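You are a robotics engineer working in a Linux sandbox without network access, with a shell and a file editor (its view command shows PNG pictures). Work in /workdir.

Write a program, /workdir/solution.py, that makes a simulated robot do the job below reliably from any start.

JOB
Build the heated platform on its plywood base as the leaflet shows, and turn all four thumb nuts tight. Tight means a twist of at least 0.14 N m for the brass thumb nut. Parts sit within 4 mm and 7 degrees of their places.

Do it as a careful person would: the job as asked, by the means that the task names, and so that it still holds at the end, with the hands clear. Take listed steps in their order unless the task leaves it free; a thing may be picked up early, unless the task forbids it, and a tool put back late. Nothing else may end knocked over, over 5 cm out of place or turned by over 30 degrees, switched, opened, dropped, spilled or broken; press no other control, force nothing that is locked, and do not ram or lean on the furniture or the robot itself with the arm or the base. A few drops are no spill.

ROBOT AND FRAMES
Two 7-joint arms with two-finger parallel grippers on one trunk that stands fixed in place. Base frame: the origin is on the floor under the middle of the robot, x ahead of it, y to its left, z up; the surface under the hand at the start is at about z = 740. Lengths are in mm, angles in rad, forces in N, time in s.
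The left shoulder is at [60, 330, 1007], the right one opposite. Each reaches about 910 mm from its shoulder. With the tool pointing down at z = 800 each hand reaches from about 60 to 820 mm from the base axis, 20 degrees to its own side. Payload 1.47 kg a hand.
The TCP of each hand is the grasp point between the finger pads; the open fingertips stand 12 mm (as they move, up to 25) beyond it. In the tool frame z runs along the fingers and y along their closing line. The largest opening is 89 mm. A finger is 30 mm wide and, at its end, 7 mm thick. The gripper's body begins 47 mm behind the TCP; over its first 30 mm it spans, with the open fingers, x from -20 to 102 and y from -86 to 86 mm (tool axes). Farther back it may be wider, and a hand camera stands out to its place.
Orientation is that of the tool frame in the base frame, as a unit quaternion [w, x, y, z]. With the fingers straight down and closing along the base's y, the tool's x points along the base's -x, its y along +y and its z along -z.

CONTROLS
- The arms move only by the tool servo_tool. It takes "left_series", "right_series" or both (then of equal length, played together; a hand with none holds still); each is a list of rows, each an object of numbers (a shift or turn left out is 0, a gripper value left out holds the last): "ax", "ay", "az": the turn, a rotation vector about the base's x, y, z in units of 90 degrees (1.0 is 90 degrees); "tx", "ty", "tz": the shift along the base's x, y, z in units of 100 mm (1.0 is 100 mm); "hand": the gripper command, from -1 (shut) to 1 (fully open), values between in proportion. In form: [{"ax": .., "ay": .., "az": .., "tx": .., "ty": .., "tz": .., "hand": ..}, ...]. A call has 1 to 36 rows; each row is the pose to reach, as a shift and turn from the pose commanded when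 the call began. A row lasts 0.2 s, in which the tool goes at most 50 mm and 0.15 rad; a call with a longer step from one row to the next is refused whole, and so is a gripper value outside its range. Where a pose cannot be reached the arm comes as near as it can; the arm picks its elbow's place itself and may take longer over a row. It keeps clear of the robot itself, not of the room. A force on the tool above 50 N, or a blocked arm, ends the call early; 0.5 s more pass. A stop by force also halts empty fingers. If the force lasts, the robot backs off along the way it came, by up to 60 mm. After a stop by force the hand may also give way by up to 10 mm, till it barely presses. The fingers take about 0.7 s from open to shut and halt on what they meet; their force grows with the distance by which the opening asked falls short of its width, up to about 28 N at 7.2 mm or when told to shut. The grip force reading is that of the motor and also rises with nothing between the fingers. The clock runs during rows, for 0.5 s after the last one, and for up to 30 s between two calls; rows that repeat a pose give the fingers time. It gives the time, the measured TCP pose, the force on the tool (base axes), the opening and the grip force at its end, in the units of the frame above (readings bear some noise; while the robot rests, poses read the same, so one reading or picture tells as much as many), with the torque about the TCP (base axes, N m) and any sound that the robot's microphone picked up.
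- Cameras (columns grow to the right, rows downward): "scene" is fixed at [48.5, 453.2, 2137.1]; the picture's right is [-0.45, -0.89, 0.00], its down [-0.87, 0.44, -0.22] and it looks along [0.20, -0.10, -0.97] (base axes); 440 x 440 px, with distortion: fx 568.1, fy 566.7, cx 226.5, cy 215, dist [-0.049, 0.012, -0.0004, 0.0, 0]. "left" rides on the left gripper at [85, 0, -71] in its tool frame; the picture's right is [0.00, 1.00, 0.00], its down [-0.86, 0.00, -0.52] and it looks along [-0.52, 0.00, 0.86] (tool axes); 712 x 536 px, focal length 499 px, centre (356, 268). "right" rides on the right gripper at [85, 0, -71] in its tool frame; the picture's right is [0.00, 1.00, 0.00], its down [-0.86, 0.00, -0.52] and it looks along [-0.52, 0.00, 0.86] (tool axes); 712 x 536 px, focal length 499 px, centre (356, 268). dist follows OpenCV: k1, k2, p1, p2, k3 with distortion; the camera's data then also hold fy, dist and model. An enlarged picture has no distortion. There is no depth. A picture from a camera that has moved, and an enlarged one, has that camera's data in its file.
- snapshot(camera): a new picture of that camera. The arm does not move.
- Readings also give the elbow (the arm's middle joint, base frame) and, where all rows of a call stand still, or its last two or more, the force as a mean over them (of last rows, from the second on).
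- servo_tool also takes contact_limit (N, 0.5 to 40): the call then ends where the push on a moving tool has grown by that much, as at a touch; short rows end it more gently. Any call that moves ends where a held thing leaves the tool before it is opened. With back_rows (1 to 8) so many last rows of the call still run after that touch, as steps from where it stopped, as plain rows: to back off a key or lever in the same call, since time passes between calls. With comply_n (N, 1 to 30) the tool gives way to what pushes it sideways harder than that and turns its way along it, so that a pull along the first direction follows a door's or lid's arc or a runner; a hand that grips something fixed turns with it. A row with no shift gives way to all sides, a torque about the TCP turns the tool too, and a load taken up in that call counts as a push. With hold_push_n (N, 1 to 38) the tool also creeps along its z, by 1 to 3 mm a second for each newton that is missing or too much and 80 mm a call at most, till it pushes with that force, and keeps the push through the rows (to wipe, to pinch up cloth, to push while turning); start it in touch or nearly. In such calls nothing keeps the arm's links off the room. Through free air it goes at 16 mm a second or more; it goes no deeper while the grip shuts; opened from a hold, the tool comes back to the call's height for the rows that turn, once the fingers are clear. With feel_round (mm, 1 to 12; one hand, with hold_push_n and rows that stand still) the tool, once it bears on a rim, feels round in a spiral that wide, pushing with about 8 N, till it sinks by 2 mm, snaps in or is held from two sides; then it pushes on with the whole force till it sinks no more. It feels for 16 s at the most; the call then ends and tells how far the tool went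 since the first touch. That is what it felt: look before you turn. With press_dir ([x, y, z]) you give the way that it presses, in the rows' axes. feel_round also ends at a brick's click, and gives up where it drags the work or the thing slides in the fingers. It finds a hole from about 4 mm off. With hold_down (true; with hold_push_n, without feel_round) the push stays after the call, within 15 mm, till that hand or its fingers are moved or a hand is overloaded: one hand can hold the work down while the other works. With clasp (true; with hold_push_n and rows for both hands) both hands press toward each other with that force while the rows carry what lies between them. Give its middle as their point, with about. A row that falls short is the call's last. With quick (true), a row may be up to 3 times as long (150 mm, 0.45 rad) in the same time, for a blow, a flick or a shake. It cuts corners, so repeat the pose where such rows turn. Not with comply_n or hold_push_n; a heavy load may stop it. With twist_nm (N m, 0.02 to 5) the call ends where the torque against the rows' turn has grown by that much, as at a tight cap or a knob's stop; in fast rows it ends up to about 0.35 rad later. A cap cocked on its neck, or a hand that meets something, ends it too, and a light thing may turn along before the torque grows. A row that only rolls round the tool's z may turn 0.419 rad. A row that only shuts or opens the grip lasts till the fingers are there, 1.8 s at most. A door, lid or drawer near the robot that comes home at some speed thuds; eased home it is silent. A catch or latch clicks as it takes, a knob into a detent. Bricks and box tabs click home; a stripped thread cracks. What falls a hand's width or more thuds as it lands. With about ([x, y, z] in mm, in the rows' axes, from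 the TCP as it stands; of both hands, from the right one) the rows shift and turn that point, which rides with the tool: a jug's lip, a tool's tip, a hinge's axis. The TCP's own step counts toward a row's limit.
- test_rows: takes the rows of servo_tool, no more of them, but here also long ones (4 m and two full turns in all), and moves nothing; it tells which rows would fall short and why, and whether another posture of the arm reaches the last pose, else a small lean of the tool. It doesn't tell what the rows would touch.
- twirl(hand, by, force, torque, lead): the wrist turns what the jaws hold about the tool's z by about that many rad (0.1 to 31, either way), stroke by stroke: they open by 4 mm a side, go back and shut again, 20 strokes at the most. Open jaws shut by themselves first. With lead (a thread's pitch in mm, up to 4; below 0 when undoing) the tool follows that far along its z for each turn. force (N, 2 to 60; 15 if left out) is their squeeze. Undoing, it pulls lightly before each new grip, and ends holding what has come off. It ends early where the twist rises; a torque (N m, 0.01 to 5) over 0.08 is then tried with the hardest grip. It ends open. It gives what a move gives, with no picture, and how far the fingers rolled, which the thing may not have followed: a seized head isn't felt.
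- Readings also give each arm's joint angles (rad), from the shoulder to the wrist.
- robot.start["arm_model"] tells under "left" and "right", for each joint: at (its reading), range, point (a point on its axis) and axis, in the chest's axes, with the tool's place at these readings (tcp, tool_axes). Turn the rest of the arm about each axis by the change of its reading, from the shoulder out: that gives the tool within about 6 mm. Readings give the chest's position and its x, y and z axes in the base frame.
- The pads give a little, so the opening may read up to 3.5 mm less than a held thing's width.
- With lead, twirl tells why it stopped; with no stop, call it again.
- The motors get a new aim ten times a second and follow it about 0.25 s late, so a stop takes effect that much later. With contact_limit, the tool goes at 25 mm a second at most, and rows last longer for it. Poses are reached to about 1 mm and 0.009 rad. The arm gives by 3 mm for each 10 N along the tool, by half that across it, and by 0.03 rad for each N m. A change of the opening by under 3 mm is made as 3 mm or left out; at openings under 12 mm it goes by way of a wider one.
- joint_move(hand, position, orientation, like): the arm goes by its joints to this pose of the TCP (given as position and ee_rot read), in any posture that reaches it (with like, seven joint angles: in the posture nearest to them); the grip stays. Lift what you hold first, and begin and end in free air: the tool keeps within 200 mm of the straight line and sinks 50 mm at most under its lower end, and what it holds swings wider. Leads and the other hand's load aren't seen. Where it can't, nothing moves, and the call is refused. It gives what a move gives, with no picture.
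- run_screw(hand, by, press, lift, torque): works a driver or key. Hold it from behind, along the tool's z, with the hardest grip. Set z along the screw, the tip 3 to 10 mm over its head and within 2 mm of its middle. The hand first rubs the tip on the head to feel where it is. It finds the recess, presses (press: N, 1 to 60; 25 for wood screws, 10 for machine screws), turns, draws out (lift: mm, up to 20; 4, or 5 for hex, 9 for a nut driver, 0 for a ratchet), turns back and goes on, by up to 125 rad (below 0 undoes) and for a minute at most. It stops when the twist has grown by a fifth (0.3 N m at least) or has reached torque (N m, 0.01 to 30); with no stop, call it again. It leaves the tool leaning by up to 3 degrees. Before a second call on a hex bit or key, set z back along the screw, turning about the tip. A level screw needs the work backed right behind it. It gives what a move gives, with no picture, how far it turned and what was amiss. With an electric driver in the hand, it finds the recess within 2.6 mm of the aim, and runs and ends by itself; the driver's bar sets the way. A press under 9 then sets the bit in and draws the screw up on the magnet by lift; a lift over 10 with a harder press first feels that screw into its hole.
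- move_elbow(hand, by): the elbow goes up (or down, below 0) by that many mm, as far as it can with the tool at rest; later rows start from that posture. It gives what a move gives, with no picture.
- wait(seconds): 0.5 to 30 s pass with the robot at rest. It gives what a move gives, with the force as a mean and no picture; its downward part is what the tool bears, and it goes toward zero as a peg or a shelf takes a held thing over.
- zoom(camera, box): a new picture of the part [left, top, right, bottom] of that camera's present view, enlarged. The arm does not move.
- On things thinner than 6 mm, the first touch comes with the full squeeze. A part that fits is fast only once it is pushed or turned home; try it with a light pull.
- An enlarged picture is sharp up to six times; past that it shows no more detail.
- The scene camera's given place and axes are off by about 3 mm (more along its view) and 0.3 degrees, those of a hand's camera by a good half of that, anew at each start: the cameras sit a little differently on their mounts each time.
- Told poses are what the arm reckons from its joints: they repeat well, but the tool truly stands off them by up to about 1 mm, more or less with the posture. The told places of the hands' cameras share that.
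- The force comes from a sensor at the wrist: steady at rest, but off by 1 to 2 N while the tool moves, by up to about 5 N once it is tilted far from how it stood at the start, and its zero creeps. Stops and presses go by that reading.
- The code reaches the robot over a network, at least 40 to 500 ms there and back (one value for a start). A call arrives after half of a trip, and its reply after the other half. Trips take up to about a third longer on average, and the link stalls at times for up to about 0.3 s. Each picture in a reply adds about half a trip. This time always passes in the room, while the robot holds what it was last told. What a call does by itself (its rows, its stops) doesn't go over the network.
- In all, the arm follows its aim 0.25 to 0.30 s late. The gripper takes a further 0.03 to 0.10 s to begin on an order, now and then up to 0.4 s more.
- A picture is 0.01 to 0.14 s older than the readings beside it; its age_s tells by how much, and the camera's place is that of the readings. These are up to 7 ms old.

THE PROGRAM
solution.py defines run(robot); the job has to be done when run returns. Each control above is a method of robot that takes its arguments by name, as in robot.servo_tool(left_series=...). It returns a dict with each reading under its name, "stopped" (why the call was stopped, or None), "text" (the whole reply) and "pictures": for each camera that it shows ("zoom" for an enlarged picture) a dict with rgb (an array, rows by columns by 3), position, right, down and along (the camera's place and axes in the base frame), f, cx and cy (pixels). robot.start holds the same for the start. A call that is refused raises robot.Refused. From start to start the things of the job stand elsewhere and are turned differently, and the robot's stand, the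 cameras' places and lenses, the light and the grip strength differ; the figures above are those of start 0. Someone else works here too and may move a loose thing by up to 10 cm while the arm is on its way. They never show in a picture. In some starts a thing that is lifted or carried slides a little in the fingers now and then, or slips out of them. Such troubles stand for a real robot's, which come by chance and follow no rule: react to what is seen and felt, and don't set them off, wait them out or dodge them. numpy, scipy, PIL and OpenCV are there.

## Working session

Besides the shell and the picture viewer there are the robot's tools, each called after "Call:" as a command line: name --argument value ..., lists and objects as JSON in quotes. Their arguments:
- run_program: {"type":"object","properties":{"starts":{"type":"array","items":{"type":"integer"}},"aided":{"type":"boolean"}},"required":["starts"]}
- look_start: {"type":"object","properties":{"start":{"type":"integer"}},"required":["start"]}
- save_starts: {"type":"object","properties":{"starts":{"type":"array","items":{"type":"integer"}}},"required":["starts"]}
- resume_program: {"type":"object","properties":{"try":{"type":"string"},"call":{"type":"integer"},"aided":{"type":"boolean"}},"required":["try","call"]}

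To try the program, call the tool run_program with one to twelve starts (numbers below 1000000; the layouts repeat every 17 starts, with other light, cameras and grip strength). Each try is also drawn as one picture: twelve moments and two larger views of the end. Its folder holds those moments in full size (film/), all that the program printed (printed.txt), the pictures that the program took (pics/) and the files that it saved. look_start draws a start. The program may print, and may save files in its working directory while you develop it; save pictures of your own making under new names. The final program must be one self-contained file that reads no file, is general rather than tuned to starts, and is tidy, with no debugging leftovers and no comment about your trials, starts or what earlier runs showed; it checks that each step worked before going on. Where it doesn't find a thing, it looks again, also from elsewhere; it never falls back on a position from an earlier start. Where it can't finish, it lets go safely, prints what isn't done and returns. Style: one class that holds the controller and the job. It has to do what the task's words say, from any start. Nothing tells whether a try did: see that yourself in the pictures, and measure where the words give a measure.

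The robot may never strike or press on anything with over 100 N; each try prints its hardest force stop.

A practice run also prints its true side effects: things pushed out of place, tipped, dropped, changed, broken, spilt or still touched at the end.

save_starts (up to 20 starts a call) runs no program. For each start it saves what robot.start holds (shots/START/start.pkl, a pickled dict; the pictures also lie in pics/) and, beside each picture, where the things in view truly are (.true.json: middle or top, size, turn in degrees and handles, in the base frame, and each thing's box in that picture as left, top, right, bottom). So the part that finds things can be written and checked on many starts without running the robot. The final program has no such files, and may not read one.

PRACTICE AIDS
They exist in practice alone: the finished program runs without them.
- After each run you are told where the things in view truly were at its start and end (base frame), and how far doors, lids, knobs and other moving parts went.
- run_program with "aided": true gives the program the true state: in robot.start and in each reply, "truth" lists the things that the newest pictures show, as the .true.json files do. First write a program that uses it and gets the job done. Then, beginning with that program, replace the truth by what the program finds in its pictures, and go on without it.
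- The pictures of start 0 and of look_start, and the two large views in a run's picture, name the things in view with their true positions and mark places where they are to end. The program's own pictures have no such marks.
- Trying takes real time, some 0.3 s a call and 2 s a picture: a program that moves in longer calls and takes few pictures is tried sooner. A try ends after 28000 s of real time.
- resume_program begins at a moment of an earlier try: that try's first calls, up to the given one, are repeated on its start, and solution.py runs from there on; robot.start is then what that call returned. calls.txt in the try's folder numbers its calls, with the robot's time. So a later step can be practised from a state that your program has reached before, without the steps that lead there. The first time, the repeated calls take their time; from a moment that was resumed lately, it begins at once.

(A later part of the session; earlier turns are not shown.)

```bash
cd /workdir && cat src/g_world.py src/h_handle.py
```

```text
    # ------------------------------------------------------------------------------------------ what lies on the table

    def solids(self, but=None):
        """All that is known to stand on the table, as (shape, pose, margin for hiding things)."""
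        fixed = [(MAT, self.mat), (BASE, self.base), (LEAFLET, self.leaflet), *self.stands]
        held = [but] + [arm.held for arm in self.arms]
        parts = [(thing.kind.shape, thing.pose) for thing in self.things if all(thing is not h for h in held)]
        return [(shape, where, -0.7) for shape, where in fixed + parts]

    def solids_near(self, point, reach, but=None):
        return [solid for solid in self.solids(but) if distance(solid[0], apply(inv(solid[1]), [point]))[0] < reach]

    def level_at(self, points):
        """The height of the flat thing that a part would lie on at these places."""
        levels = np.full(len(points), TABLE)
        for shape, where, _ in self.solids():
            if any(shape is flat for flat in (MAT, BASE, WALL.stand, HEATER.shape)):
                centre, half = shape.boxes[0]
                inside = np.all(np.abs(apply(inv(where), points) - centre)[:, :2] < half[:2], 1)
                levels[inside] = apply(where, centre + half * Z)[2]
        return levels

    def relief(self, kind, where, but=None):
        """A function for the height of all that stands round a part: at points, or the least (-1) or most (1) near them."""
        def cell(points):
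            return tuple(np.clip((points - where[:3, 3])[:, :2].T / 2.5 + count + 0.5, 0, 2 * count).astype(int))
        count = int(kind.radius / 2.5) + 25
        heights = self.level_at(where[:3, 3] + shifts_within(2.5 * count, 2.5)).reshape(2 * count + 1, -1)
        for shape, place, *_ in [(FITTINGS, self.base), (FENCES, self.base), *self.solids(but)[3:]]:
            points = apply(place, skin(shape, 2.0))
            np.maximum.at(heights, cell(points), points[:, 2])
        maps = heights, cv2.dilate(heights, None), cv2.erode(heights, None)
        return lambda points, side=0: maps[side][cell(points)]

    def overlap(self, points, but=None):
        """How deep the points reach into anything."""
        near = self.solids_near(points.mean(0), norm(points - points.mean(0), 1).max(), but)
        return max([-distance(shape, apply(inv(where), points)).min() for shape, where, _ in near], default=-9.0)

    def loose(self, kind=None):
        return [thing for thing in self.things if thing.seat is None and (kind is None or thing.kind is kind)]

    def missing(self, kind):
        return count_of(kind) - sum(thing.kind is kind for thing in self.things)

    def note(self, kind, where, score):
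        self.things.append(Record(kind=kind, pose=where, seat=None, score=score, failures=0, wound=0))

    def forget(self, thing, near):
        """Drops a part from the map; the search for it will begin near this place."""
        self.things = [other for other in self.things if other is not thing]
        self.last_seen = near

    def measure_base(self, views, others=()):
        """Finds the base anew, by its own edges and those of the parts on it; it has some play between its fences."""
        seated = [thing for thing in self.things if thing.seat is not None]
        work = join(BASE, *(moved(thing.kind.shape, thing.seat[:3, 3]) for thing in seated))
        level = pose((*self.base[:2, 3], MAT_TOP + 9), Z * np.arctan2(self.base[1, 0], self.base[0, 0]))
        found = search(views[0], work, turns_within(level, 0.04, 0.02), shifts_within(8, 1), 1, others)
        base, share = fit(views, work, found[0][1] if found else level, (3, 3, 1, 0.004, 0.004, 0.02), 2, others, mean=level)
        if share < 0.3:
            raise RuntimeError("the base is not where it was")
        for thing in seated:
            thing.pose = base @ inv(self.base) @ thing.pose
        self.base = base

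    # ------------------------------------------------------------------------------------------------- finding parts

    def survey(self):
        """Calibrates both hand cameras, and maps the mat, the leaflet, the base and the parts."""
        self.find_layout()
        views = []
        for arm, stations in zip(self.arms[::-1], (STATIONS[:1], STATIONS[1:])):
            own = [self.look(arm) for y in stations if self.look_down([arm], (10, y, 330), (PI / 2, -PI / 2))]
            if not own:
                self.grip(arm, FULL_OPENING)
                own = [self.look(arm)]
            arm.camera = true_camera(own)
            views += [seen_from(view, view.tool @ arm.camera) for view in own]
        self.map_out(views)

    def find_layout(self):
        """Finds the mat and the leaflet in the scene camera's picture."""
        view = view_of(self.robot.start["pictures"]["scene"])
        self.mat, share = find_mat(view)
        if share < 0.2:
            view = view_of(self.call("snapshot", camera="scene")["pictures"]["scene"])
            self.mat, share = find_mat(view)
        if share < 0.1:
            raise RuntimeError("the mat is not in sight")
        self.leaflet, self.last_seen = find_leaflet(view, self.mat), self.mat[:3, 3]

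    def map_out(self, views):
        level = (0.2, 1e-4, 1e-4)
        self.mat, _ = fit(views, MAT, self.mat, (10, 10, *level, 0.03), 16)
        self.leaflet, _ = fit(views, LEAFLET, self.leaflet, (8, 8, *level, 0.03), 12)
        fits = [fit(views, BASE, find_base(view, self.mat), (5, 5, *level, 0.05), 6) for view in views
                if shows(view, self.mat[None, :3, 3])[0]]
        self.base, share = max(fits, key=lambda f: f[1], default=(None, 0))
        if share < 0.4:
            raise RuntimeError("the plywood base is not in sight")
        for view in views:
            view.screens.append((box((-95, 122), (-76, 90), (0, 0.1)), self.base, 0))
        self.find_parts(views, 0.68, [kind for kind in BIG_FIRST if kind.stand], 1)
        for least, ways in ((0.76, 1), (0.8, 9), (0.7, 9)):
            self.find_parts(views, least, [kind for kind in BIG_FIRST if not kind.stand], ways)

    def explained(self):
        """The solids that account for what a picture shows in their place. A lost wall may stand on an empty stand."""
        fixed = [(FITTINGS, self.base), (FENCES, self.base), (CUT_FACES, self.base), (LEAFLET_ROOM, self.leaflet)]
        return fixed + [solid for solid in self.solids()[3:] if solid[0] is not WALL.stand or not self.missing(WALL)]

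    def patches(self, view):
        """Masks of what is unexplained in a view, the biggest first."""
        solids = self.explained()
        found = strange_patches(view, solids, self.base, self.mat)
        for heater in (thing.pose for thing in self.things if thing.kind is HEATER):
            found += patches_on_heater(view, heater, [solid for solid in solids[4:] if solid[1][2, 3] > heater[2, 3] + 2])
        return sorted(found, key=np.sum, reverse=True)

    def find_parts(self, views, least, kinds=BIG_FIRST, ways=9, thorough=False):
        """Looks in the views for the parts whose place isn't known, the big ones first."""
        for kind in kinds:
            while self.missing(kind) and self.find_some(kind, views, least, ways_to_rest(kind)[:ways], thorough):
                pass

    def readings_in(self, view, kind, ways, thorough):
        patches, found = self.patches(view), []
        if thorough and kind.big:
            patches = merged(view, patches, 0.3 * kind.radius)
            view = muted(view, self.explained(), [(MAT, self.mat), (BOARD, self.base), *self.stands])
        for patch in patches:
            place = on_plane(view, np.argwhere(patch).mean(0)[::-1], MAT_TOP)
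            others = self.solids_near(place, kind.radius * (1 + thorough) + 50)
            found += readings_of(view, patch, kind, ways, self.level_at, others)
        return found

    def find_some(self, kind, views, least, ways, thorough):
        """Notes the parts of a kind that are at least so like it. If thorough, they may lean or lie across things."""
        rough, fine, wanted = [r for view in views for r in self.readings_in(view, kind, ways, thorough)], [], self.missing(kind)
        for r in leading(rough, 10 + 8 * wanted):
            sure = [f for f in fine if f.score > 0.88 and self.has_room(kind, f.pose)]
            if (len(sure) < wanted and all(gap(f.pose, r.pose)[0] > 14 for f in sure)
                    and any(likeness(r, kind, r.pose @ turn, 1) for turn in [np.eye(4), *kind.doubles])):
                found = settle([r.view], kind, r.shape, r.pose, r.reach, r.others)
                r.pose, share = found if right_colour(r.view, kind, found[0], r.others) else best_double(r.view, kind, found, r.others)
                r.score = likeness(r, kind, r.pose, share)
                fine.append(r)
        if thorough and not any(f.score > 0.85 and self.has_room(kind, f.pose) for f in fine):
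            for f in leading(fine, 3):
                where, share = settle_leaning(f.view, kind, f.pose, f.others, self.relief(kind, f.pose))
                fine.append(Record(pose=where, shape=kind.shape, score=likeness(f, kind, where, share)))
        for f in sorted(fine, key=lambda f: -f.score):
            ghost = any(k is kind and gap(where, f.pose)[0] < 8 for k, where in self.ghosts)
            if f.score > (0.85 if ghost else least) and self.missing(kind) and self.has_room(kind, f.pose):
                self.note(kind, f.pose, f.score)
                if f.shape is not kind.shape and sum(shape is kind.stand for shape, _ in self.stands) < count_of(kind):
                    self.stands.append((kind.stand, f.pose))
        return self.missing(kind) < wanted

    def known(self, kind, where):
        return any(np.median(distance(kind.shape, apply(inv(thing.pose) @ where, kind.points))) < 4
                   for thing in self.things if thing.kind is kind)

    def has_room(self, kind, where):
        home = any(shape is kind.stand and gap(place, where)[0] < 5 for shape, place in self.stands)
        return not self.known(kind, where) and (home or self.overlap(apply(where, kind.points[::2])) < 2.5)

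    def check_things(self, view):
        """Forgets the loose parts that the view shows to be no longer where they were."""
        for thing in self.loose():
            kind, others = thing.kind, self.solids_near(thing.pose[:3, 3], thing.kind.radius + 50, thing)
            if share_shown(view, kind.shape, thing.pose, others) > 0.8:
                where, share = settle([view], kind, kind.shape, thing.pose, 3, others)
                if share < 0.5 or not right_colour(view, kind, where, others):
                    self.forget(thing, self.last_seen)

    def check_seat(self, view, kind, seat):
        """A lost part may have ended up in its seat."""
        goal = self.base @ seat
        others = self.solids_near(goal[:3, 3], kind.radius + 60)
        if self.missing(kind) and share_shown(view, kind.shape, goal, others) > 0.35:
            where, share = fit([view], kind.shape, goal, SEATED, 3, others)
            if share > 0.82 and right_colour(view, kind, where, others) and not self.known(kind, where):
                self.note(kind, where, share)

    def search_view(self, arm, least, kind, seat):
        """Takes a view and, for small parts, an enlarged one of each unexplained patch. Gives the patches' places."""
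        view, places = self.look(arm), []
        self.check_things(view)
        self.check_seat(view, kind, seat)
        self.find_parts([view], 0.8)
        self.find_parts([view], least, [k for k in BIG_FIRST if k.big], thorough=True)
        small = [k for k in BIG_FIRST if not k.big]
        for patch in self.patches(view)[:4]:
            spot = on_plane(view, cv2.convexHull(cv2.findNonZero(patch))[:, 0], MAT_TOP)
            places.append((spot.min(0) + spot.max(0)) / 2)
            if any(map(self.missing, small)):
                close = self.look(arm, np.vstack([spot + by for by in shifts_within(25, 50)]))
                self.find_parts([close], least, small, thorough=True)
        return places

    def hunt(self, kind, seat):
        """Looks for the missing parts: where one was last, along the mat, and over each patch that is unexplained.

        While none of this kind is known, it goes on from other sides and asks for less likeness.
        """
        def done():
            return self.loose(kind) and (count > len(STATIONS) or not any(map(self.missing, BIG_FIRST)))
        x, y, _ = apply(inv(self.mat), self.mat[:3, 3] if self.last_seen is None else self.last_seen)
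        self.last_seen, count = None, 0
        tour = [(np.clip(x, -170, 170), y, 300)] + [(10, s, 330) for s in sorted(STATIONS, key=lambda s: abs(s - y))]
        tour += [(side, s, 330) for side in (130, -110) for s in (*STATIONS, -400, 470)]
        for far, near, headings in ((0.74, 0.64, (PI / 2, -PI / 2)), (0.6, 0.5, (0, PI, PI / 4, -PI / 4))):
            visited = []
            for place in tour:
                arm = None if done() else self.look_down(self.arms, place, headings, place is tour[0])
                for spot in self.search_view(arm, far, kind, seat)[:2] if arm else []:
                    if not self.loose(kind) and all(norm(spot - other) > 40 for other in visited):
                        visited.append(spot)
                        arm = self.look_down(self.arms, apply(inv(self.mat), spot) + 250 * Z, headings, True)
                        if arm:
                            self.search_view(arm, near, kind, seat)
                count += 1
        if not self.loose(kind):
            raise RuntimeError("it is nowhere to be seen")

    # ------------------------------------------------------------------------------------------------------ planning

    def crowd(self, kind, where, margin, but):
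        """What a hand on a part in this pose has to keep clear of."""
        centre, reach = apply(where, kind.middle), kind.radius + 45
        floor = centre + np.vstack([shifts_within(reach, 3), shifts_within(300, 15)])
        floor[:, 2] = self.level_at(floor)
        points = np.vstack([apply(self.mat, MAT.points), apply(self.base, BOARD.points),
                            *(apply(place, skin(shape, 2.0)) for shape, place, *_ in
                              [(FITTINGS, self.base), (FENCES, self.base), *self.solids(but)[3:]])])
        points = np.vstack([points[norm((points - centre)[:, :2], 1) < reach + 15], points[::9]])
        leaflet = apply(self.leaflet, skin(LEAFLET, 7.0))
        margins = np.repeat([1.2, margin, margin + 6], [len(floor), len(points), len(leaflet)])
        points = np.vstack([floor, points, leaflet])
        near = norm(points - centre, 1) < 380
        return Record(points=points[near], margins=margins[near])

    def free_spots(self, thing, arms, span):
        """Clear places on the mat that the arms reach well, for a part that stretches by span to either side."""
        def room_at(points):
            rim = (MAT_HALF + 15 - np.abs(apply(inv(self.mat), points)[:, :2])).min(1)
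            return np.min([rim] + [distance(shape, apply(inv(where), points + 4 * Z)) for shape, where, _ in self.solids()[1:]], 0)
        spots, count = apply(self.mat, lattice(*(spaced(-h, h, 15) for h in MAT_HALF - 25), [0])), int(np.ceil(norm(span) / 20))
        room = np.min([room_at(spots + span * k / max(count, 1)) for k in range(-count, count + 1)], 0)
        room -= max(thing.kind.radius - norm(span), 12)
        costs = norm(spots - thing.pose[:3, 3], 1) / 500 + np.maximum(45 - room, 0) / 15
        for reach in (norm((spots - arm.chain.points[0])[:, :2], 1) for arm in arms):
            costs += np.maximum(np.abs(reach - 470) - 130, 0) / 25
        costs[room < 8] = np.inf
        for _ in range(3):
            if np.isfinite(costs.min()):
                spot = spots[costs.argmin()]
                yield Record(at=spot, cost=costs.min(), crowd=self.crowd(thing.kind, pose(spot), 5.0, thing))
                costs[norm(spots - spot, 1) < 70] = np.inf

    def ways_to_set_down(self, thing, arm):
        """Places and poses, no farther from upright than now, that this arm and the ones to follow reach."""
        kind, goals, spots = thing.kind, [], {}
        arms = self.arms if kind.slat else [arm, min(self.arms, key=lambda a: norm(a.chain.points[0] - self.base[:3, 3]))]
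        for rest in kind.rests[kind is WALL:] + kind.leaning:
            turns, on_axis = np.arccos(rest[2, 2]) / (PI / 2) * (kind.axis is not Y), stands_on_axis(kind, rest)
            half = np.ptp(apply(rest, kind.points), axis=0)[:2] / 2
            span = AXES[half.argmax()] * np.ptp(half) * kind.big
            for k in range(0 if turns > quarter_turns(kind, thing.pose) + 0.1 else 1 if on_axis else 8):
                heading, key = spin(Z, k * PI / 4), k % 4 * span.any()
                if key not in spots:
                    spots[key] = list(self.free_spots(thing, arms, apply(heading, span)))
                for spot in spots[key]:
                    poses = equals(kind, pose(spot.at) @ heading @ on_floor(kind, rest))
                    goals += [Record(pose=where, crowd=spot.crowd, cost=spot.cost + 12 * turns)
                              for where in poses[::12 if kind.axis is Z and not on_axis else 1]]
        return goals

    def plan_handover(self, kind, picks, goals, play):
        """A grasp that lifts a slat from its side and holds it out, half upright, for the other hand's grasp."""
        found = []
        for (giver, taker), heading in itertools.product(itertools.permutations(self.arms), (0, 0.5, -0.5)):
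            where = pose(HANDOVER, Z * heading) @ spin(X, -np.sign(taker.chain.points[0][1]) * PI / 4)
            alone = Record(points=np.zeros((0, 3)), margins=np.zeros(0))
            take = best_grasp(kind, [Record(pose=where, crowd=alone, cost=0)], goals, 0.6, (16, play[1]), [taker], self.effort)
            if take and take.cost < 7:
                hand = apply(where @ take.tool, np.vstack([skin(s, 4.0) for s in (fingers(take.openings[0]), knuckles(take.openings[0]), WRIST)]))
                crowd = Record(points=hand, margins=np.full(len(hand), 10.0))
                give = best_grasp(kind, picks, [Record(pose=p, crowd=crowd, cost=take.cost) for p in equals(kind, where)],
                                  STEEPEST, play, [giver], self.effort)
                if give:
                    give.then = take
                    found.append(give)
        return min(found, key=lambda g: g.cost, default=None)

    def plan(self, thing, seat):
        """A grasp that takes a part to its seat or, with seat None, to a better place and way to lie."""
        kind, upright = thing.kind, quarter_turns(thing.kind, thing.pose) == 0
        for margins, play in (((3.0, 1.5), (10, 6)), ((1.2, 0.4), (6, 4))) if seat is None or upright or kind.slat else ():
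            crowd = self.crowd(kind, thing.pose, margins[0], thing)
            picks = [Record(pose=where, crowd=crowd, cost=0) for where in spun(kind, thing.pose)]
            if seat is None:
                grasps = [best_grasp(kind, picks, self.ways_to_set_down(thing, arm), STEEPEST, play, [arm], self.effort)
                          for arm in self.arms]
                grasp = min(filter(None, grasps), key=lambda g: g.cost, default=None)
            else:
                crowd = self.crowd(kind, self.base @ seat, margins[1], thing)
                goals = [Record(pose=where, crowd=crowd, cost=0) for where in equals(kind, self.base @ seat)]
                grasp = (best_grasp(kind, picks, goals, 0.6, play, self.arms, self.effort) if upright
                         else self.plan_handover(kind, picks, goals, play))
            if grasp:
                return grasp
        return None

    def plan_push(self, thing):
        """An arm, and the two ends of a level stroke by which its shut fingers push a part into free room."""
        points, crowd = apply(thing.pose, thing.kind.points), self.crowd(thing.kind, thing.pose, 1.5, thing)
        tall, options = KDTree(crowd.points[crowd.points[:, 2] > points[:, 2].min() + 3, :2]), []
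        for k in range(24):
            frame = pose(apply(thing.pose, thing.kind.middle), Z * k * PI / 12) @ DOWN
            ahead = apply(inv(frame), points)
            ahead = ahead[np.abs(ahead[:, 1]) < 7]
            stroke = ahead[:, 0].min() - 20 + spaced(0, PUSH + 4, 3)
            depth = hand_room(apply(inv(frame), crowd.points), crowd.margins, 0, 0, stroke).min()
            bite = depth + tip_at(0) - ahead[ahead[:, 0] < stroke[0] + 28, 2].min()
            room = np.minimum(tall.query((points + frame[:3, 0] * PUSH * np.array([[[0.5]], [[1]]]))[..., :2])[0], 20)
            ends = [frame @ pose((x, 0, depth - max(bite - 10, 0))) for x in stroke[[0, -1]]]
            for arm in self.arms if bite > 2 else ():
                postures = [working_posture(arm.chain, end) for end in ends]
                if all(p is not None for p in postures):
                    options.append((self.effort(arm, *postures) - room.mean() - room.min(1).mean() / 2, arm, *ends))
        if not options:
            self.forget(thing, thing.pose[:3, 3])
            raise RuntimeError("it is out of reach")
        return min(options, key=lambda option: option[0])[1:]

    def lies_under(self, thing, by, grow):
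        """Whether the part, shifted so, would have another part over it."""
        points = apply(shifted(thing.pose, by), thing.kind.points[::2])
        return any(hides(other.kind.shape, apply(inv(other.pose), points[0] + 9999 * Z), apply(inv(other.pose), points),
                         grow).any() for other in self.loose() if other is not thing)

    def way_out(self, thing, tool, width):
        """The shortest level shift that brings a part, with the hand on it, out from under the other parts."""
        if not self.lies_under(thing, 0, -2):
            return None
        body, hand = apply(thing.pose, thing.kind.points), apply(tool, skin(fingers(width), 4.0))
        body = body[np.abs(body[:, 2] - body[:, 2].mean()) < 0.3 * np.ptp(body[:, 2])]
        ways = [unit(apply(spin(Z, k * PI / 18), thing.pose[:3, 0]) * [1, 1, 0]) for k in range(36)]
        for length in range(4, 140, 4):
            ways = [way for way in ways if self.overlap(np.vstack([body, hand]) + way * length, thing) < -0.5]
            for way in ways:
                if not self.lies_under(thing, way * length, 4):
                    return way * length
        return None
```

```bash
cd /workdir && cat src/i_hands.py src/z_job.py; cat tmp/devbase.py tmp/efull.py tmp/edrop.py
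```

```text
    # ------------------------------------------------------------------------------------------------------ handling

    def approach(self, arm, thing, tool, opening):
        """Stands back from a tool pose at a part and looks at it closely. Gives whether it lies much as was thought."""
        before = thing.pose
        self.travel(arm, tool @ pose(-STANDOFF * Z), opening)
        self.inspect(arm, thing)
        shift, turn = gap(before, thing.pose)
        return shift < 4 and turn < 0.2

    def push(self, thing):
        """Pushes a part to where it can be grasped."""
        arm, start, end = self.plan_push(thing)
        if self.approach(arm, thing, start, 0):
            self.forget(thing, thing.pose[:3, 3] + (end - start)[:3, 3])
            arm.failed.append(posture(arm.chain, start))
            self.reach_in(arm, start)
            self.move(arm, end, step=5, contact_limit=8)
            self.back_off(arm)

    def pick(self, thing, grasp):
        """Takes a part. Gives False, with the hand still empty, if a close look calls for another grasp."""
        arm, before = grasp.arm, thing.pose
        if not self.approach(arm, thing, grasp.pose @ grasp.tool, grasp.openings[0]):
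            return False
        tool, empty = thing.pose @ inv(before) @ grasp.pose @ grasp.tool, self.reading(arm, "force")[2]
        slide = self.way_out(thing, tool, grasp.width)
        self.take(thing, grasp, tool)
        if slide is not None:
            self.move(arm, shifted(arm.aim, slide + 0.3 * Z), step=5, contact_limit=10)
        arm.origin = arm.aim
        if self.move(arm, shifted(arm.aim, 8 * Z), step=5, contact_limit=15) or self.reading(arm, "force")[2] < empty - 3:
            self.move(arm, arm.origin, step=2.4, contact_limit=10)
            self.release(arm, grasp.openings[0])
            raise RuntimeError("it is caught on something")
        return True

    def take(self, thing, grasp, tool):
        """Goes in to the tool's pose and shuts the fingers on the part."""
        arm = grasp.arm
        self.reach_in(arm, tool)
        miss = (inv(self.tool(arm)) @ tool)[:3, 3]
        self.grip(arm, 0)
        if not max(2, grasp.width - 4.5) < self.opening(arm) < grasp.width + 1.5:
            self.grip(arm, grasp.openings[0])
            self.back_off(arm)
            raise RuntimeError("the fingers did not close on it")
        arm.held = thing
        arm.hold = arm.first_hold = pose(miss * [1, 0, 1]) @ inv(grasp.tool)

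    def hand_over(self, giver, grasp):
        """Has the other hand take the part that one hand holds out."""
        arm, thing = grasp.arm, giver.held
        where = aligned(thing.kind, grasp.pose, self.measure(giver, False))
        if gap(where, grasp.pose)[1] > 0.35:
            raise RuntimeError("it has turned too far in the fingers")
        self.travel(arm, where @ grasp.tool @ pose(-3 * STANDOFF * Z), grasp.openings[0])
        if self.move(arm, where @ grasp.tool @ pose(-STANDOFF * Z), step=20):
            raise RuntimeError("the hands cannot come together")
        others = [(shape(round(self.opening(giver))), self.tool(giver), 1) for shape in (fingers, knuckles)]
        where, _ = fit([self.look(arm)], thing.kind.shape, where, (1.5, 1.5, 1, 0.01, 0.005, 0.01), 3, others, where)
        self.take(thing, grasp, where @ grasp.tool)
        giver.held, arm.origin = None, pose(giver.origin[:3, 3] + 12 * Z, upright(arm.aim))
        self.grip(giver, self.opening(giver) + 16)
        self.move(giver, giver.aim @ pose(-3 * STANDOFF * Z), step=25)

    def reach_in(self, arm, tool):
        if self.move(arm, tool @ pose(-0.8 * STANDOFF * Z), tool, step=5, contact_limit=7):
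            self.back_off(arm)
            raise RuntimeError("the fingers met something on the way in")

    def back_off(self, arm):
        self.move(arm, arm.aim @ pose(-STANDOFF * Z), step=14)

    def close_look(self, arm, kind, where):
        corners = kind.middle + (extent_of(kind.shape) - kind.middle) * (1 + 8 / kind.radius)
        return self.look(arm, apply(where, corners))

    def examine(self, view, thing, others):
        """The likeliest pose of a part that is about where it was, lying in any way, and the share of edges borne out."""
        def ranked(fits):
            return sorted(fits, key=lambda f: -f[1])
        def possible(fits):
            return [f for f in fits if self.overlap(apply(f[0], kind.points[::2]), thing) < 2.5]
        kind = thing.kind
        fits = ranked([fit([view], kind.shape, thing.pose, LYING, 2, others), settle([view], kind, kind.shape, thing.pose, 4, others)])[:1]
        found = fits[0]
        if found[1] < 0.85 or quarter_turns(kind, found[0]):
            readings = readings_of(view, cover(view, [(kind.shape, found[0])]), kind, ways_to_rest(kind, False), self.level_at, others)
            fits += [(p, s - 0.04) for p, s in possible(settle([view], kind, kind.shape, r.pose, r.reach, others) for r in readings)]
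            found = best_double(view, kind, ranked(fits)[0], others)
        if found[1] < 0.75:
            fits = possible(settle_leaning(view, kind, p, others, self.relief(kind, p, thing)) for p, _ in ranked(fits)[:3])
            found = ranked([found, *fits])[0]
        return found

    def inspect(self, arm, thing):
        """Measures a part that is not held from close by. Forgets it if it isn't there."""
        kind, others = thing.kind, self.solids_near(thing.pose[:3, 3], thing.kind.radius + 60, thing)
        view = self.close_look(arm, kind, thing.pose)
        where, share = self.examine(view, thing, others)
        if share < (0.47 if right_colour(view, kind, where, others) else 0.7):
            self.ghosts += [(kind, thing.pose)] * int(thing.score < 0.8)
            self.forget(thing, thing.pose[:3, 3])
            raise RuntimeError("it is not where it was")
        thing.pose = where

    def measure_hold(self, arm, views):
        """Finds how the held part sits in the fingers; it may have slid or turned between them.

        A wall that is held by its faces shows only its edge, so its depth and tilt are left as they are.
        """
        def shown(where):
            return share_shown(views[-1], kind.shape, where, ()) ** 0.3
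        kind, tool = arm.held.kind, views[0].tool
        free = 0.03 if kind is WALL and abs(arm.hold[1, 1]) > 0.9 else 1
        guesses = turns_within(tool @ arm.hold, 0.4 * free, max(1 / kind.radius, 0.025), apply(inv(arm.hold), 16 * Z), tool[:3, 1])
        shifts = lattice(spaced(-12, 12, 0.75), [0], spaced(-12 * free, 12 * free, 0.75)) @ tool[:3, :3].T
        found = search(views[-1], kind.shape, guesses, shifts, 0.75, ())
        guesses = [tool @ arm.hold] + [where for _, where in sorted(found, key=lambda f: -f[0] * shown(f[1]))[:3]]
        fits = [fit(views, kind.shape, guess, (3, 0.3, 3 * free, 0.006, 0.1 * free, 0.006), axes=tool) for guess in guesses]
        where, share = max((fits[0][0], fits[0][1] + 0.04), *fits[1:], key=lambda f: f[1] * shown(f[0]))
        if share < 0.4:
            raise RuntimeError("it does not sit in the fingers as it should")
        first = tool @ arm.first_hold
        near, near_share = fit(views, kind.shape, where, (0.5, 0.3, 0.5, 0.006, 0.02, 0.006), axes=tool, mean=first)
        if gap(near, first)[0] < 1.4 and gap(near, first)[1] < 0.04 and near_share > 0.75 * share:
            arm.hold = inv(tool) @ near
        else:
            arm.hold = arm.first_hold = inv(tool) @ where

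    def measure(self, arm, with_base):
        """Measures the held part and, in the same pictures, the base. Gives the part's pose."""
        kind = arm.held.kind
        views = [self.look(arm)] if with_base or kind.big else []
        if not kind.big:
            views.append(self.close_look(arm, kind, self.tool(arm) @ arm.hold))
        self.check_load(arm, arm.aim)
        self.measure_hold(arm, views)
        where = views[0].tool @ arm.hold
        if with_base:
            self.measure_base(views[:1], [(kind.shape, where, 0.7)])
        return where

    def line_up(self, arm, goal, entry, on_base):
        """Brings the held part just above a goal, given on the base or the table. Gives the tool's pose at the goal."""
        for _ in range(3):
            where = self.measure(arm, on_base)
            tool = aligned(arm.held.kind, where, self.base @ goal if on_base else goal) @ inv(arm.hold)
            hover = shifted(tool, Z * (entry + 5))
            shift, turn = gap(arm.aim, hover)
            if turn > 0.5:
                raise RuntimeError("it has turned too far in the fingers")
            if self.move(arm, shifted(hover, Z * max(0, (arm.aim - hover)[2, 3])), hover, step=5, contact_limit=8):
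                raise RuntimeError("it met something on the way down")
            self.trim_aim(arm)
            if shift < 20 and turn < 0.08:
                break
        return tool

    def lower(self, arm, tool, force):
        """Goes gently down to just past a pose, or to a touch. Gives how far above that pose the tool stands."""
        self.move(arm, shifted(tool, -1.5 * Z), step=2.4, contact_limit=force)
        return (self.tool(arm) - tool)[2, 3]

    def release(self, arm, opening):
        thing, arm.held = arm.held, None
        thing.pose = self.tool(arm) @ arm.hold
        self.grip(arm, opening)
        self.back_off(arm)

    def set_down(self, grasp):
        arm = grasp.arm
        self.lower(arm, self.line_up(arm, grasp.goal, 0, False), 3)
        thing = arm.held
        self.release(arm, grasp.openings[1])
        self.inspect(arm, thing)

    def fits(self, kind, where, seat):
        """Whether all of a part lies close to where it belongs."""
        goal = aligned(kind, where, self.base @ seat)
        miss = apply(where, kind.points) - apply(goal, kind.points)
        return max(norm(miss[:, :2], 1).max(), np.abs(miss[:, 2]).max()) < 3.3 and gap(where, goal)[1] < 0.11

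    def review(self, arm, thing, seat):
        """Measures a part that should be in or near a seat."""
        kind, goal = thing.kind, aligned(thing.kind, thing.pose, self.base @ seat)
        others = self.solids_near(goal[:3, 3], kind.radius + 60, thing)
        where, share = fit([self.close_look(arm, kind, goal)], kind.shape, goal, SEATED, 3, others)
        if share > 0.65:
            thing.pose = where
        else:
            self.inspect(arm, thing)

    def sound(self, arm, seat):
        """Feels how far down a held wall reaches, by a touch on the board beside its slots."""
        hold = arm.hold
        tool = self.line_up(arm, shifted(seat, (0, 7.5 * np.sign(seat[1, 3]), WALL.entry)), 12, True)
        sunk = self.lower(arm, tool, 3)
        arm.hold = arm.first_hold = inv(tool) @ shifted(tool @ hold, -sunk * Z)
        self.move(arm, shifted(arm.aim, 6 * Z), step=5)

    def insert(self, arm, seat):
        """Lowers the held part into its seat. Where it stops short, lifts it, measures anew and aims a little aside."""
        kind = arm.held.kind
        for aside in (0, 0, X, -X, Y, -Y):
            if kind is WALL:
                self.sound(arm, seat)
            tool = self.line_up(arm, shifted(seat, 0.8 * aside), kind.entry, True)
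            if self.lower(arm, tool, 4) < min(3.3, kind.entry / 2) and self.fits(kind, self.measure(arm, True), seat):
                return
            self.move(arm, shifted(arm.aim, Z * (kind.entry + 7 - (arm.aim - tool)[2, 3])), step=5, contact_limit=12)
            self.trim_aim(arm)
        raise RuntimeError("it does not go in")

    def twirl(self, arm, nut, by):
        """Centres the open fingers on a nut and turns it by an angle or to a stop. Gives whether the twist rose."""
        self.move(arm, pose(nut.pose[:3, 3] + NUT_DEPTH * Z, upright(arm.aim)), step=5, width=32, contact_limit=7)
        reply = self.call("twirl", hand=arm.side, by=float(by), torque=TWIST, lead=float(np.sign(by) * PITCH))
        self.take_aim(arm)
        before, nut.wound = nut.wound, nut.wound + reply["fingers rolled"]
        sunk = np.diff(np.clip(np.array([before, nut.wound]) * PITCH / (2 * PI), 0, THREAD))
        nut.pose = shifted(nut.pose, -sunk * Z)
        return "rose to the torque" in (reply["stopped"] or "")

    def tighten(self, nut):
        """Turns a nut that stands on its stud down till it is tight. One that jams on the way is undone again."""
        arm = min(self.arms, key=lambda a: gap(a.aim, nut.pose)[0])
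        self.travel(arm, pose(nut.pose[:3, 3] + (NUT_DEPTH + STANDOFF) * Z, upright(arm.aim)), 32)
        self.measure_base([self.look(arm)])
        self.review(arm, nut, inv(self.base) @ nut.pose)
        if norm((nut.pose - self.base @ nut.seat)[:2, 3]) > 5:
            nut.seat = None
            raise RuntimeError("it has come off its stud")
        self.reach_in(arm, pose(nut.pose[:3, 3] + NUT_DEPTH * Z, upright(arm.aim)))
        tight = any(self.twirl(arm, nut, 13.5) for _ in range(5))
        jammed = tight and nut.wound * PITCH / (2 * PI) < THREAD - 2
        if jammed:
            self.twirl(arm, nut, -nut.wound - 2)
            nut.wound = 0
        self.grip(arm, 32)
        self.back_off(arm)
        if jammed or not tight:
            raise RuntimeError("it jammed on the thread" if jammed else "it did not get tight")

    def let_go(self, arm):
        """Puts whatever the hand still holds back where it came from, by touch."""
        thing = arm.held
        self.move(arm, self.raised(arm, arm.aim), step=5, contact_limit=25)
        self.travel(arm, shifted(arm.origin, 30 * Z))
        self.lower(arm, shifted(arm.origin, -15 * Z), 3)
        self.release(arm, min(self.opening(arm) + 8, FULL_OPENING))
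        self.forget(thing, thing.pose[:3, 3])

    # ------------------------------------------------------------------------------------------------------ the steps

    def choose(self, kind, seat):
        """A loose part, a grasp for it if there is one, and whether that leads straight to the seat.

        A part that lies on the base comes first.
        """
        things = sorted(self.loose(kind), key=lambda t: (t.failures, gap(t.pose, self.base @ seat)[0]))
        astray = [thing for thing in things if distance(BOARD, apply(inv(self.base), [thing.pose[:3, 3]]) * (1 - Z)) < 1]
        for group in (astray, things):
            for goal, thing in itertools.product((seat, None), group):
                grasp = self.plan(thing, goal) if thing.failures < 4 else None
                if grasp:
                    return thing, grasp, goal is not None
        return things[0], None, False

    def fetch(self, kind, seat):
        """Takes one part into the seat, or one move nearer to it."""
        thing, first, direct = self.choose(kind, seat)
        if first is None:
            return self.push(thing)
        grasp = first.then or first
        arm = grasp.arm
        try:
            if not self.pick(thing, first):
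                return
            if first.then:
                self.travel(first.arm, first.goal @ first.tool)
                self.hand_over(first.arm, grasp)
            self.travel(arm, self.raised(arm, grasp.goal @ grasp.tool))
            if not direct:
                return self.set_down(grasp)
            self.insert(arm, seat)
            self.release(arm, grasp.openings[1])
            self.review(arm, thing, seat)
            if not self.fits(kind, thing.pose, seat):
                raise RuntimeError("it did not stay in its seat")
        except self.troubles:
            thing.failures += 1
            first.arm.failed.append(first.joints)
            raise

    def advance(self, kind, seat):
        """One attempt at a seat. A nut goes as far as the start of its thread."""
        def arrivals():
            return [thing for thing in self.loose(kind) if self.fits(kind, thing.pose, goal)]
        goal = shifted(seat, THREAD * (kind is NUT) * Z)
        if self.last_seen is not None or not self.loose(kind):
            self.hunt(kind, goal)
        if not arrivals():
            self.fetch(kind, goal)
        for thing in arrivals()[:1]:
            thing.seat = seat

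    def install(self, kind, seat):
        """Works at one seat till it is filled. Gives whether that came about."""
        for _ in range(16):
            try:
                for arm in self.arms:
                    if arm.held:
                        self.let_go(arm)
                part = next((thing for thing in self.things if thing.seat is seat), None)
                if part is None:
                    self.advance(kind, seat)
                    continue
                if kind is NUT:
                    self.tighten(part)
                return True
            except self.troubles as trouble:
                print(f"{kind.name}: {trouble}")
        return False

    def withdraw(self):
        """Sets down anything that is still held, and takes both hands out of the way."""
        for arm in self.arms:
            try:
                if arm.held:
                    self.let_go(arm)
                if self.leaflet is not None:
                    self.park(arm)
            except self.troubles as trouble:
                print(f"withdrawing: {trouble}")

    def build(self):
        steps = [(kind, pose(seat)) for kind, seats in STEPS for seat in seats]
        try:
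            self.survey()
            while steps and self.install(*steps[0]):
                steps.pop(0)
        except self.troubles as trouble:
            print(f"survey: {trouble}")
        self.withdraw()
        print("Not fitted: " + ", ".join(kind.name for kind, _ in steps) if steps else "The platform is built.")


def run(robot):
    PlatformBuilder(robot).build()


import pickle, time, os, traceback, base64, zlib
np.set_printoptions(precision=2, suppress=True, linewidth=200)
FINGER = {0: [186.6, 710.2, 1004.6, 390.3, 30.7, 1064.0], 1: [329.7, 488.7, 1029.3, 385.2, 70.7, 1053.4], 2: [406.4, 495.5, 1086.9, 390.9, 27.1, 1049.6], 3: [405.0, 482.4, 1043.5, 496.7, 22.1, 1043.9], 4: [186.5, 710.3, 1097.0, 461.7, 30.3, 1014.0], 5: [359.0, 531.2, 1096.0, 454.9, 85.6, 1003.8], 6: [419.4, 484.6, 1035.3, 455.5, 81.3, 1027.5], 7: [186.6, 710.1, 988.1, 387.5, 52.1, 1077.4], 8: [401.1, 500.7, 1095.9, 456.9, 76.6, 1028.3], 9: [353.6, 473.7, 1096.1, 390.8, 25.1, 1096.4], 10: [397.5, 532.3, 1086.8, 387.9, 54.6, 1092.1], 11: [358.4, 532.1, 1096.0, 390.3, 35.2, 1091.9], 12: [412.4, 472.6, 1095.8, 462.2, 14.5, 1004.6], 13: [359.5, 400.0, 1084.2, 460.6, 41.1, 1026.6], 14: [397.6, 502.3, 1054.5, 461.9, 27.5, 1082.7], 15: [347.5, 539.4, 1022.2, 459.5, 56.5, 1033.5], 16: [378.9, 508.9, 1070.5, 458.3, 64.3, 1015.5]}
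KINDS = dict(S=SPACER, W=WALL, B=BLOCK, M=MOTOR, H=HEATER, C=BAR, N=NUT, G=GEARED, I=IDLER)
def kidx(k): return [i for i, x in enumerate(BIG_FIRST) if x is k][0]
def fp(p): return f"{p[:3, 3]} r{np.degrees(Rotation.from_matrix(p[:3, :3]).as_rotvec())}"
def dp(a, b): return f"d{(b - a)[:3, 3]} r{np.degrees(turn_between(a, b))}"
_fit = fit
FITS = []
def fit(views, shape, *a, **k):
    r = _fit(views, shape, *a, **k); FITS.append((shape, r[1])); return r
class Dev(PlatformBuilder):
    tries = 4
    def __init__(s, robot, state=None):
        s.n = 0; s.t0 = time.time(); s.f = open('log.txt', 'w'); s.views = []; s.truth = None; s.depth = 0
        super().__init__(robot)
        s.layout = min(FINGER, key=lambda k: norm(np.array(FINGER[k]) - np.r_[robot.start['left_position'], robot.start['right_position']]))
        if state: s.load(state)
    def log(s, *a, out=False):
        t = f"[{s.n} {s.readings['time_s']:.0f}s] " + ' '.join(map(str, a)); s.f.write(t + '\n'); s.f.flush()
        if out: print(t)
    def call(s, control, **k):
        t = s.readings['time_s']
        try: r = super().call(control, **k)
        except s.robot.Refused as e:
            s.log('   REFUSED', control, e, out=True); raise
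        s.n += 1
        if r.get('truth'): s.truth = r['truth']
        if control in ('snapshot', 'zoom'): return r
        side = k.get('hand') or ('left' if 'left_series' in k else 'right')
        rows = k.get(side + '_series')
        o = {a: b for a, b in k.items() if not a.endswith('series') and a != 'hand'}
        d = f"{len(rows)}r {np.array([rows[-1].get(a, 0) * 100 for a in ('tx', 'ty', 'tz')])} h{rows[-1].get('hand', 9):.2f}" if rows else control
        s.log('    ', side[0], d, o or '', f"{r['time_s'] - t:.1f}s ->", np.array(r[side + '_position']), 'F', np.array(r[side + '_force']), 'T', np.array(r[side + '_wrist_torque']), 'o', r[side + '_opening'], r[side + '_finger_force'], (r['stopped'] or '')[:60])
        extra = [l for l in r['text'].split('\n') if l and not l.startswith(('left_', 'right_', 'chest', 'time_s', 'truth'))]
        if any('reach' in l or 'short' in l for l in extra): s.log('       SHORT', r[side + '_joint angles'], ' | '.join(extra)[:400], out=True)
        elif control != 'servo_tool' or 'hold_push_n' in k or any('sound' in l or 'hear' in l for l in extra): s.log('       TEXT', ' | '.join(extra)[:600])
        return r
    def look(s, arm, points=None):
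        v = super().look(arm, points); v.n = s.n; s.views.append(v); s.views = s.views[-4:]
        os.makedirs('v', exist_ok=True)
        cv2.imwrite(f'v/{s.n}.png', v.rgb[..., ::-1])
        pickle.dump(dict(camera=v.camera, f=v.f, centre=v.centre, tool=v.tool, opening=s.opening(arm), side=arm.side, truth=s.truth, state=s.state()), open(f'v/{s.n}.pkl', 'wb'))
        return v
    def draw(s, since, items):
        for v in s.views:
            if v.n > since:
                im = v.rgb[..., ::-1].copy()
                for sh, T in items:
                    for p in edges_in(v, sh, T, [(a, b, 0) for a, b in items if a is not sh])[1]: cv2.circle(im, (int(p[0] * 8), int(p[1] * 8)), 7, (0, 255, 0), -1, cv2.LINE_AA, 3)
                cv2.imwrite(f'v/{v.n}.jpg', im)
    def state(s):
        ti = lambda t: None if t is None else next((i for i, x in enumerate(s.things) if x is t), None)
        return dict(n=s.n, layout=getattr(s, 'layout', 0), mat=s.mat, base=s.base, leaflet=s.leaflet, last_seen=s.last_seen, things=[{**vars(t), 'kind': kidx(t.kind)} for t in s.things],
                    stands=[([i for i, k in enumerate(BIG_FIRST) if k.stand is sh][0], T) for sh, T in s.stands], ghosts=[(kidx(k), T) for k, T in s.ghosts],
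                    arms=[{**{k: v for k, v in vars(a).items() if k not in ('chain', 'held')}, 'chain': vars(a.chain), 'held': ti(a.held)} for a in s.arms])
    def load(s, d):
        s.n, s.layout, s.mat, s.base, s.leaflet, s.last_seen = (d[k] for k in ('n', 'layout', 'mat', 'base', 'leaflet', 'last_seen'))
        s.things = [Record(**{**t, 'kind': BIG_FIRST[t['kind']]}) for t in d['things']]
        s.stands = [(BIG_FIRST[i].stand, T) for i, T in d['stands']]; s.ghosts = [(BIG_FIRST[i], T) for i, T in d['ghosts']]
        for a, e in zip(s.arms, d['arms']):
            vars(a).update({**e, 'chain': Record(**e['chain']), 'held': None if e['held'] is None else s.things[e['held']]})
    def save(s):
        os.makedirs('st', exist_ok=True); pickle.dump(s.state(), open(f'st/{s.n}.pkl', 'wb')); s.log('STATE saved')
    def true_of(s, kind, where):
        if not s.truth: return ''
        ts = s.truth['things'] if isinstance(s.truth, dict) else s.truth
        c = apply(where, kind.middle); ts = [t for t in ts if 'centre' in t]
        t = min(ts, key=lambda t: norm(np.array(t['centre']) - c), default=None)
        return f"truth {t['name']} {np.array(t['centre']) - c} yaw {t.get('yaw')} tilt {t.get('tilt')}" if t and norm(np.array(t['centre']) - c) < 15 else 'no truth'
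    def inspect(s, arm, thing):
        n, b = s.n, thing.pose; FITS.clear()
        try: super().inspect(arm, thing)
        finally:
            s.draw(n, [(thing.kind.shape, thing.pose)]); s.log('  inspect', thing.kind.name, fp(thing.pose), dp(b, thing.pose), np.array([f[1] for f in FITS]), s.true_of(thing.kind, thing.pose))
    def measure(s, arm, with_base):
        n, h, b, kind = s.n, arm.hold, s.base, arm.held.kind; FITS.clear()
        try: return super().measure(arm, with_base)
        finally:
            w = s.views[-1].tool @ arm.hold
            s.draw(n, [(kind.shape, w)] + [(BASE, s.base)] * with_base); s.log('  measure hold', dp(h, arm.hold), 'base', dp(b, s.base), np.array([f[1] for f in FITS]), 'in base', fp(inv(s.base) @ w), s.true_of(kind, w))
    def choose(s, kind, seat):
        t = time.process_time(); thing, g, direct = r = super().choose(kind, seat)
        if g is None: s.log('PUSH', kind.name, fp(thing.pose), out=True); return r
        s.log(' choose', kind.name, thing.pose[:3, 3], 'direct' if direct else 'RELAY', g.arm.side, f'cost {g.cost:.1f} w {g.width} open {g.openings} tool', fp(g.tool), 'tilts', [round(np.degrees(np.arccos(min(1, -(p @ g.tool)[2, 2])))) for p in (g.pose, g.goal)], f'{time.process_time() - t:.1f}cpu')
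        return r
    def fits(s, kind, where, seat):
        r = super().fits(kind, where, seat)
        if gap(where, s.base @ seat)[0] < 30: s.log('  fits', r, dp(aligned(kind, where, s.base @ seat), where))
        return r
    def lower(s, arm, tool, force):
        r = super().lower(arm, tool, force); s.log('  lower left', round(r, 2), dp(tool, s.tool(arm))); return r
    def advance(s, kind, seat):
        s.left -= 1
        if s.left < 0: raise KeyboardInterrupt
        try: return super().advance(kind, seat)
        except s.troubles as e:
            s.log('TROUBLE', kind.name, e, '' if isinstance(e, RuntimeError) else traceback.format_exc(), out='slipped' not in str(e) or not s.quiet)
            if s.quiet and 'nowhere' in str(e): s.left = 0
            raise
    def install(s, kind, seat):
        s.left = s.tries; s.to_drop = s.drops; t = s.readings['time_s']
        try: r = super().install(kind, seat)
        except KeyboardInterrupt: r = False
        s.log('INSTALL', kind.name, seat[:3, 3], r, f"{s.readings['time_s'] - t:.0f}s real {time.time() - s.t0:.0f}", out=not r); s.save(); return r
    def survey(s):
        super().survey(); s.log('survey missing', [k.name for k in BIG_FIRST if s.missing(k)], 'base', fp(s.base), f'real {time.time() - s.t0:.0f}', out=True); s.save()
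    def some(s, text):
        "text like S0 S1 W0 H0:-22"
        for w in text.split():
            kind = KINDS[w[0]]; seat = np.array([x for k, x in STEPS if k is kind][0][int(w[1])], float)
            if ':' in w: seat[2] += float(w.split(':')[1])
            s.install(kind, pose(seat))
    def review(s, arm, thing, seat):
        n = s.n; FITS.clear(); super().review(arm, thing, seat)
        s.draw(n, [(thing.kind.shape, thing.pose)]); s.log('  review', np.array([f[1] for f in FITS]), 'in base', (inv(s.base) @ thing.pose)[:3, 3], s.true_of(thing.kind, thing.pose))
    def tighten(s, nut):
        if s.skip(nut): return
        try: super().tighten(nut)
        except RuntimeError as e: s.log('TROUBLE tighten', e, out=True); raise
    drop = staticmethod(lambda thing: None)
    def play(s, arm, poses, width=None, **o):
        k = s.drop(arm.held) if arm.held and not o and width is None and len(poses) > 3 and s.to_drop > 0 else None
        if k is None: return super().play(arm, poses, width, **o)
        s.to_drop -= 1; k = min(k, len(poses) - 1); rows = []; s.last_drop = s.n
        for i, p in enumerate(poses[:k + 3]):
            rows.append(dict(zip(("tx", "ty", "tz", "ax", "ay", "az"), map(float, np.r_[(p[:3, 3] - arm.aim[:3, 3]) / 100, turn_between(arm.aim, p) / (PI / 2)]))))
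            if i >= k: rows[-1]['hand'] = float(2 * (s.opening(arm) + 14) / FULL_OPENING - 1)
        s.log('DROP', arm.held.kind.name, k, 'from', arm.aim[:3, 3], 'at', poses[k - 1][:3, 3])
        start = arm.aim; s.call('servo_tool', **{arm.side + '_series': rows}); s.take_aim(arm); held, arm.held = arm.held, None
        s.grip(arm, 0); arm.held = held; s.check_load(arm, start); s.log('DROP did not fall', out=True)
    dropped = []; drops = 1; quiet = False; to_drop = 0
    def hand_over(s, giver, g):
        s.log(' handover to', g.arm.side, fp(g.tool)); n = s.n; FITS.clear()
        try: super().hand_over(giver, g)
        finally: s.log('  handover fits', np.array([f[1] for f in FITS]))
    def skip(s, nut): return False
    def hunt(s, kind, seat):
        m = [k.name for k in BIG_FIRST if s.missing(k)]; t = s.readings['time_s']; old = list(s.things)
        try: super().hunt(kind, seat)
        finally:
            if m: s.log('HUNT', m, '->', [k.name for k in BIG_FIRST if s.missing(k)], [(x.kind.name, fp(x.pose), round(float(x.score), 2), s.true_of(x.kind, x.pose)) for x in s.things if all(x is not o for o in old)], f"{s.readings['time_s'] - t:.0f}s", out=not s.quiet or s.readings['time_s'] - t > 15)

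def run(robot):
    b = Dev(robot); b.tries = 6
    b.build()

_print = print
def print(*a):
    if not str(a[0]).split(':')[0] in [k.name for k in BIG_FIRST]: _print(*a)
def run(robot):
    b = Dev(robot); b.tries = 8; b.quiet = True
    rng = np.random.default_rng(b.layout + 100)
    b.drop = lambda t: int(rng.choice([1, 2, 2, 3]))
    b.skip = lambda nut: True
    b.survey()
    for kind, seats in STEPS:
        for seat in seats:
            if time.time() - b.t0 < 4500: b.install(kind, pose(seat))
    b.withdraw()
```

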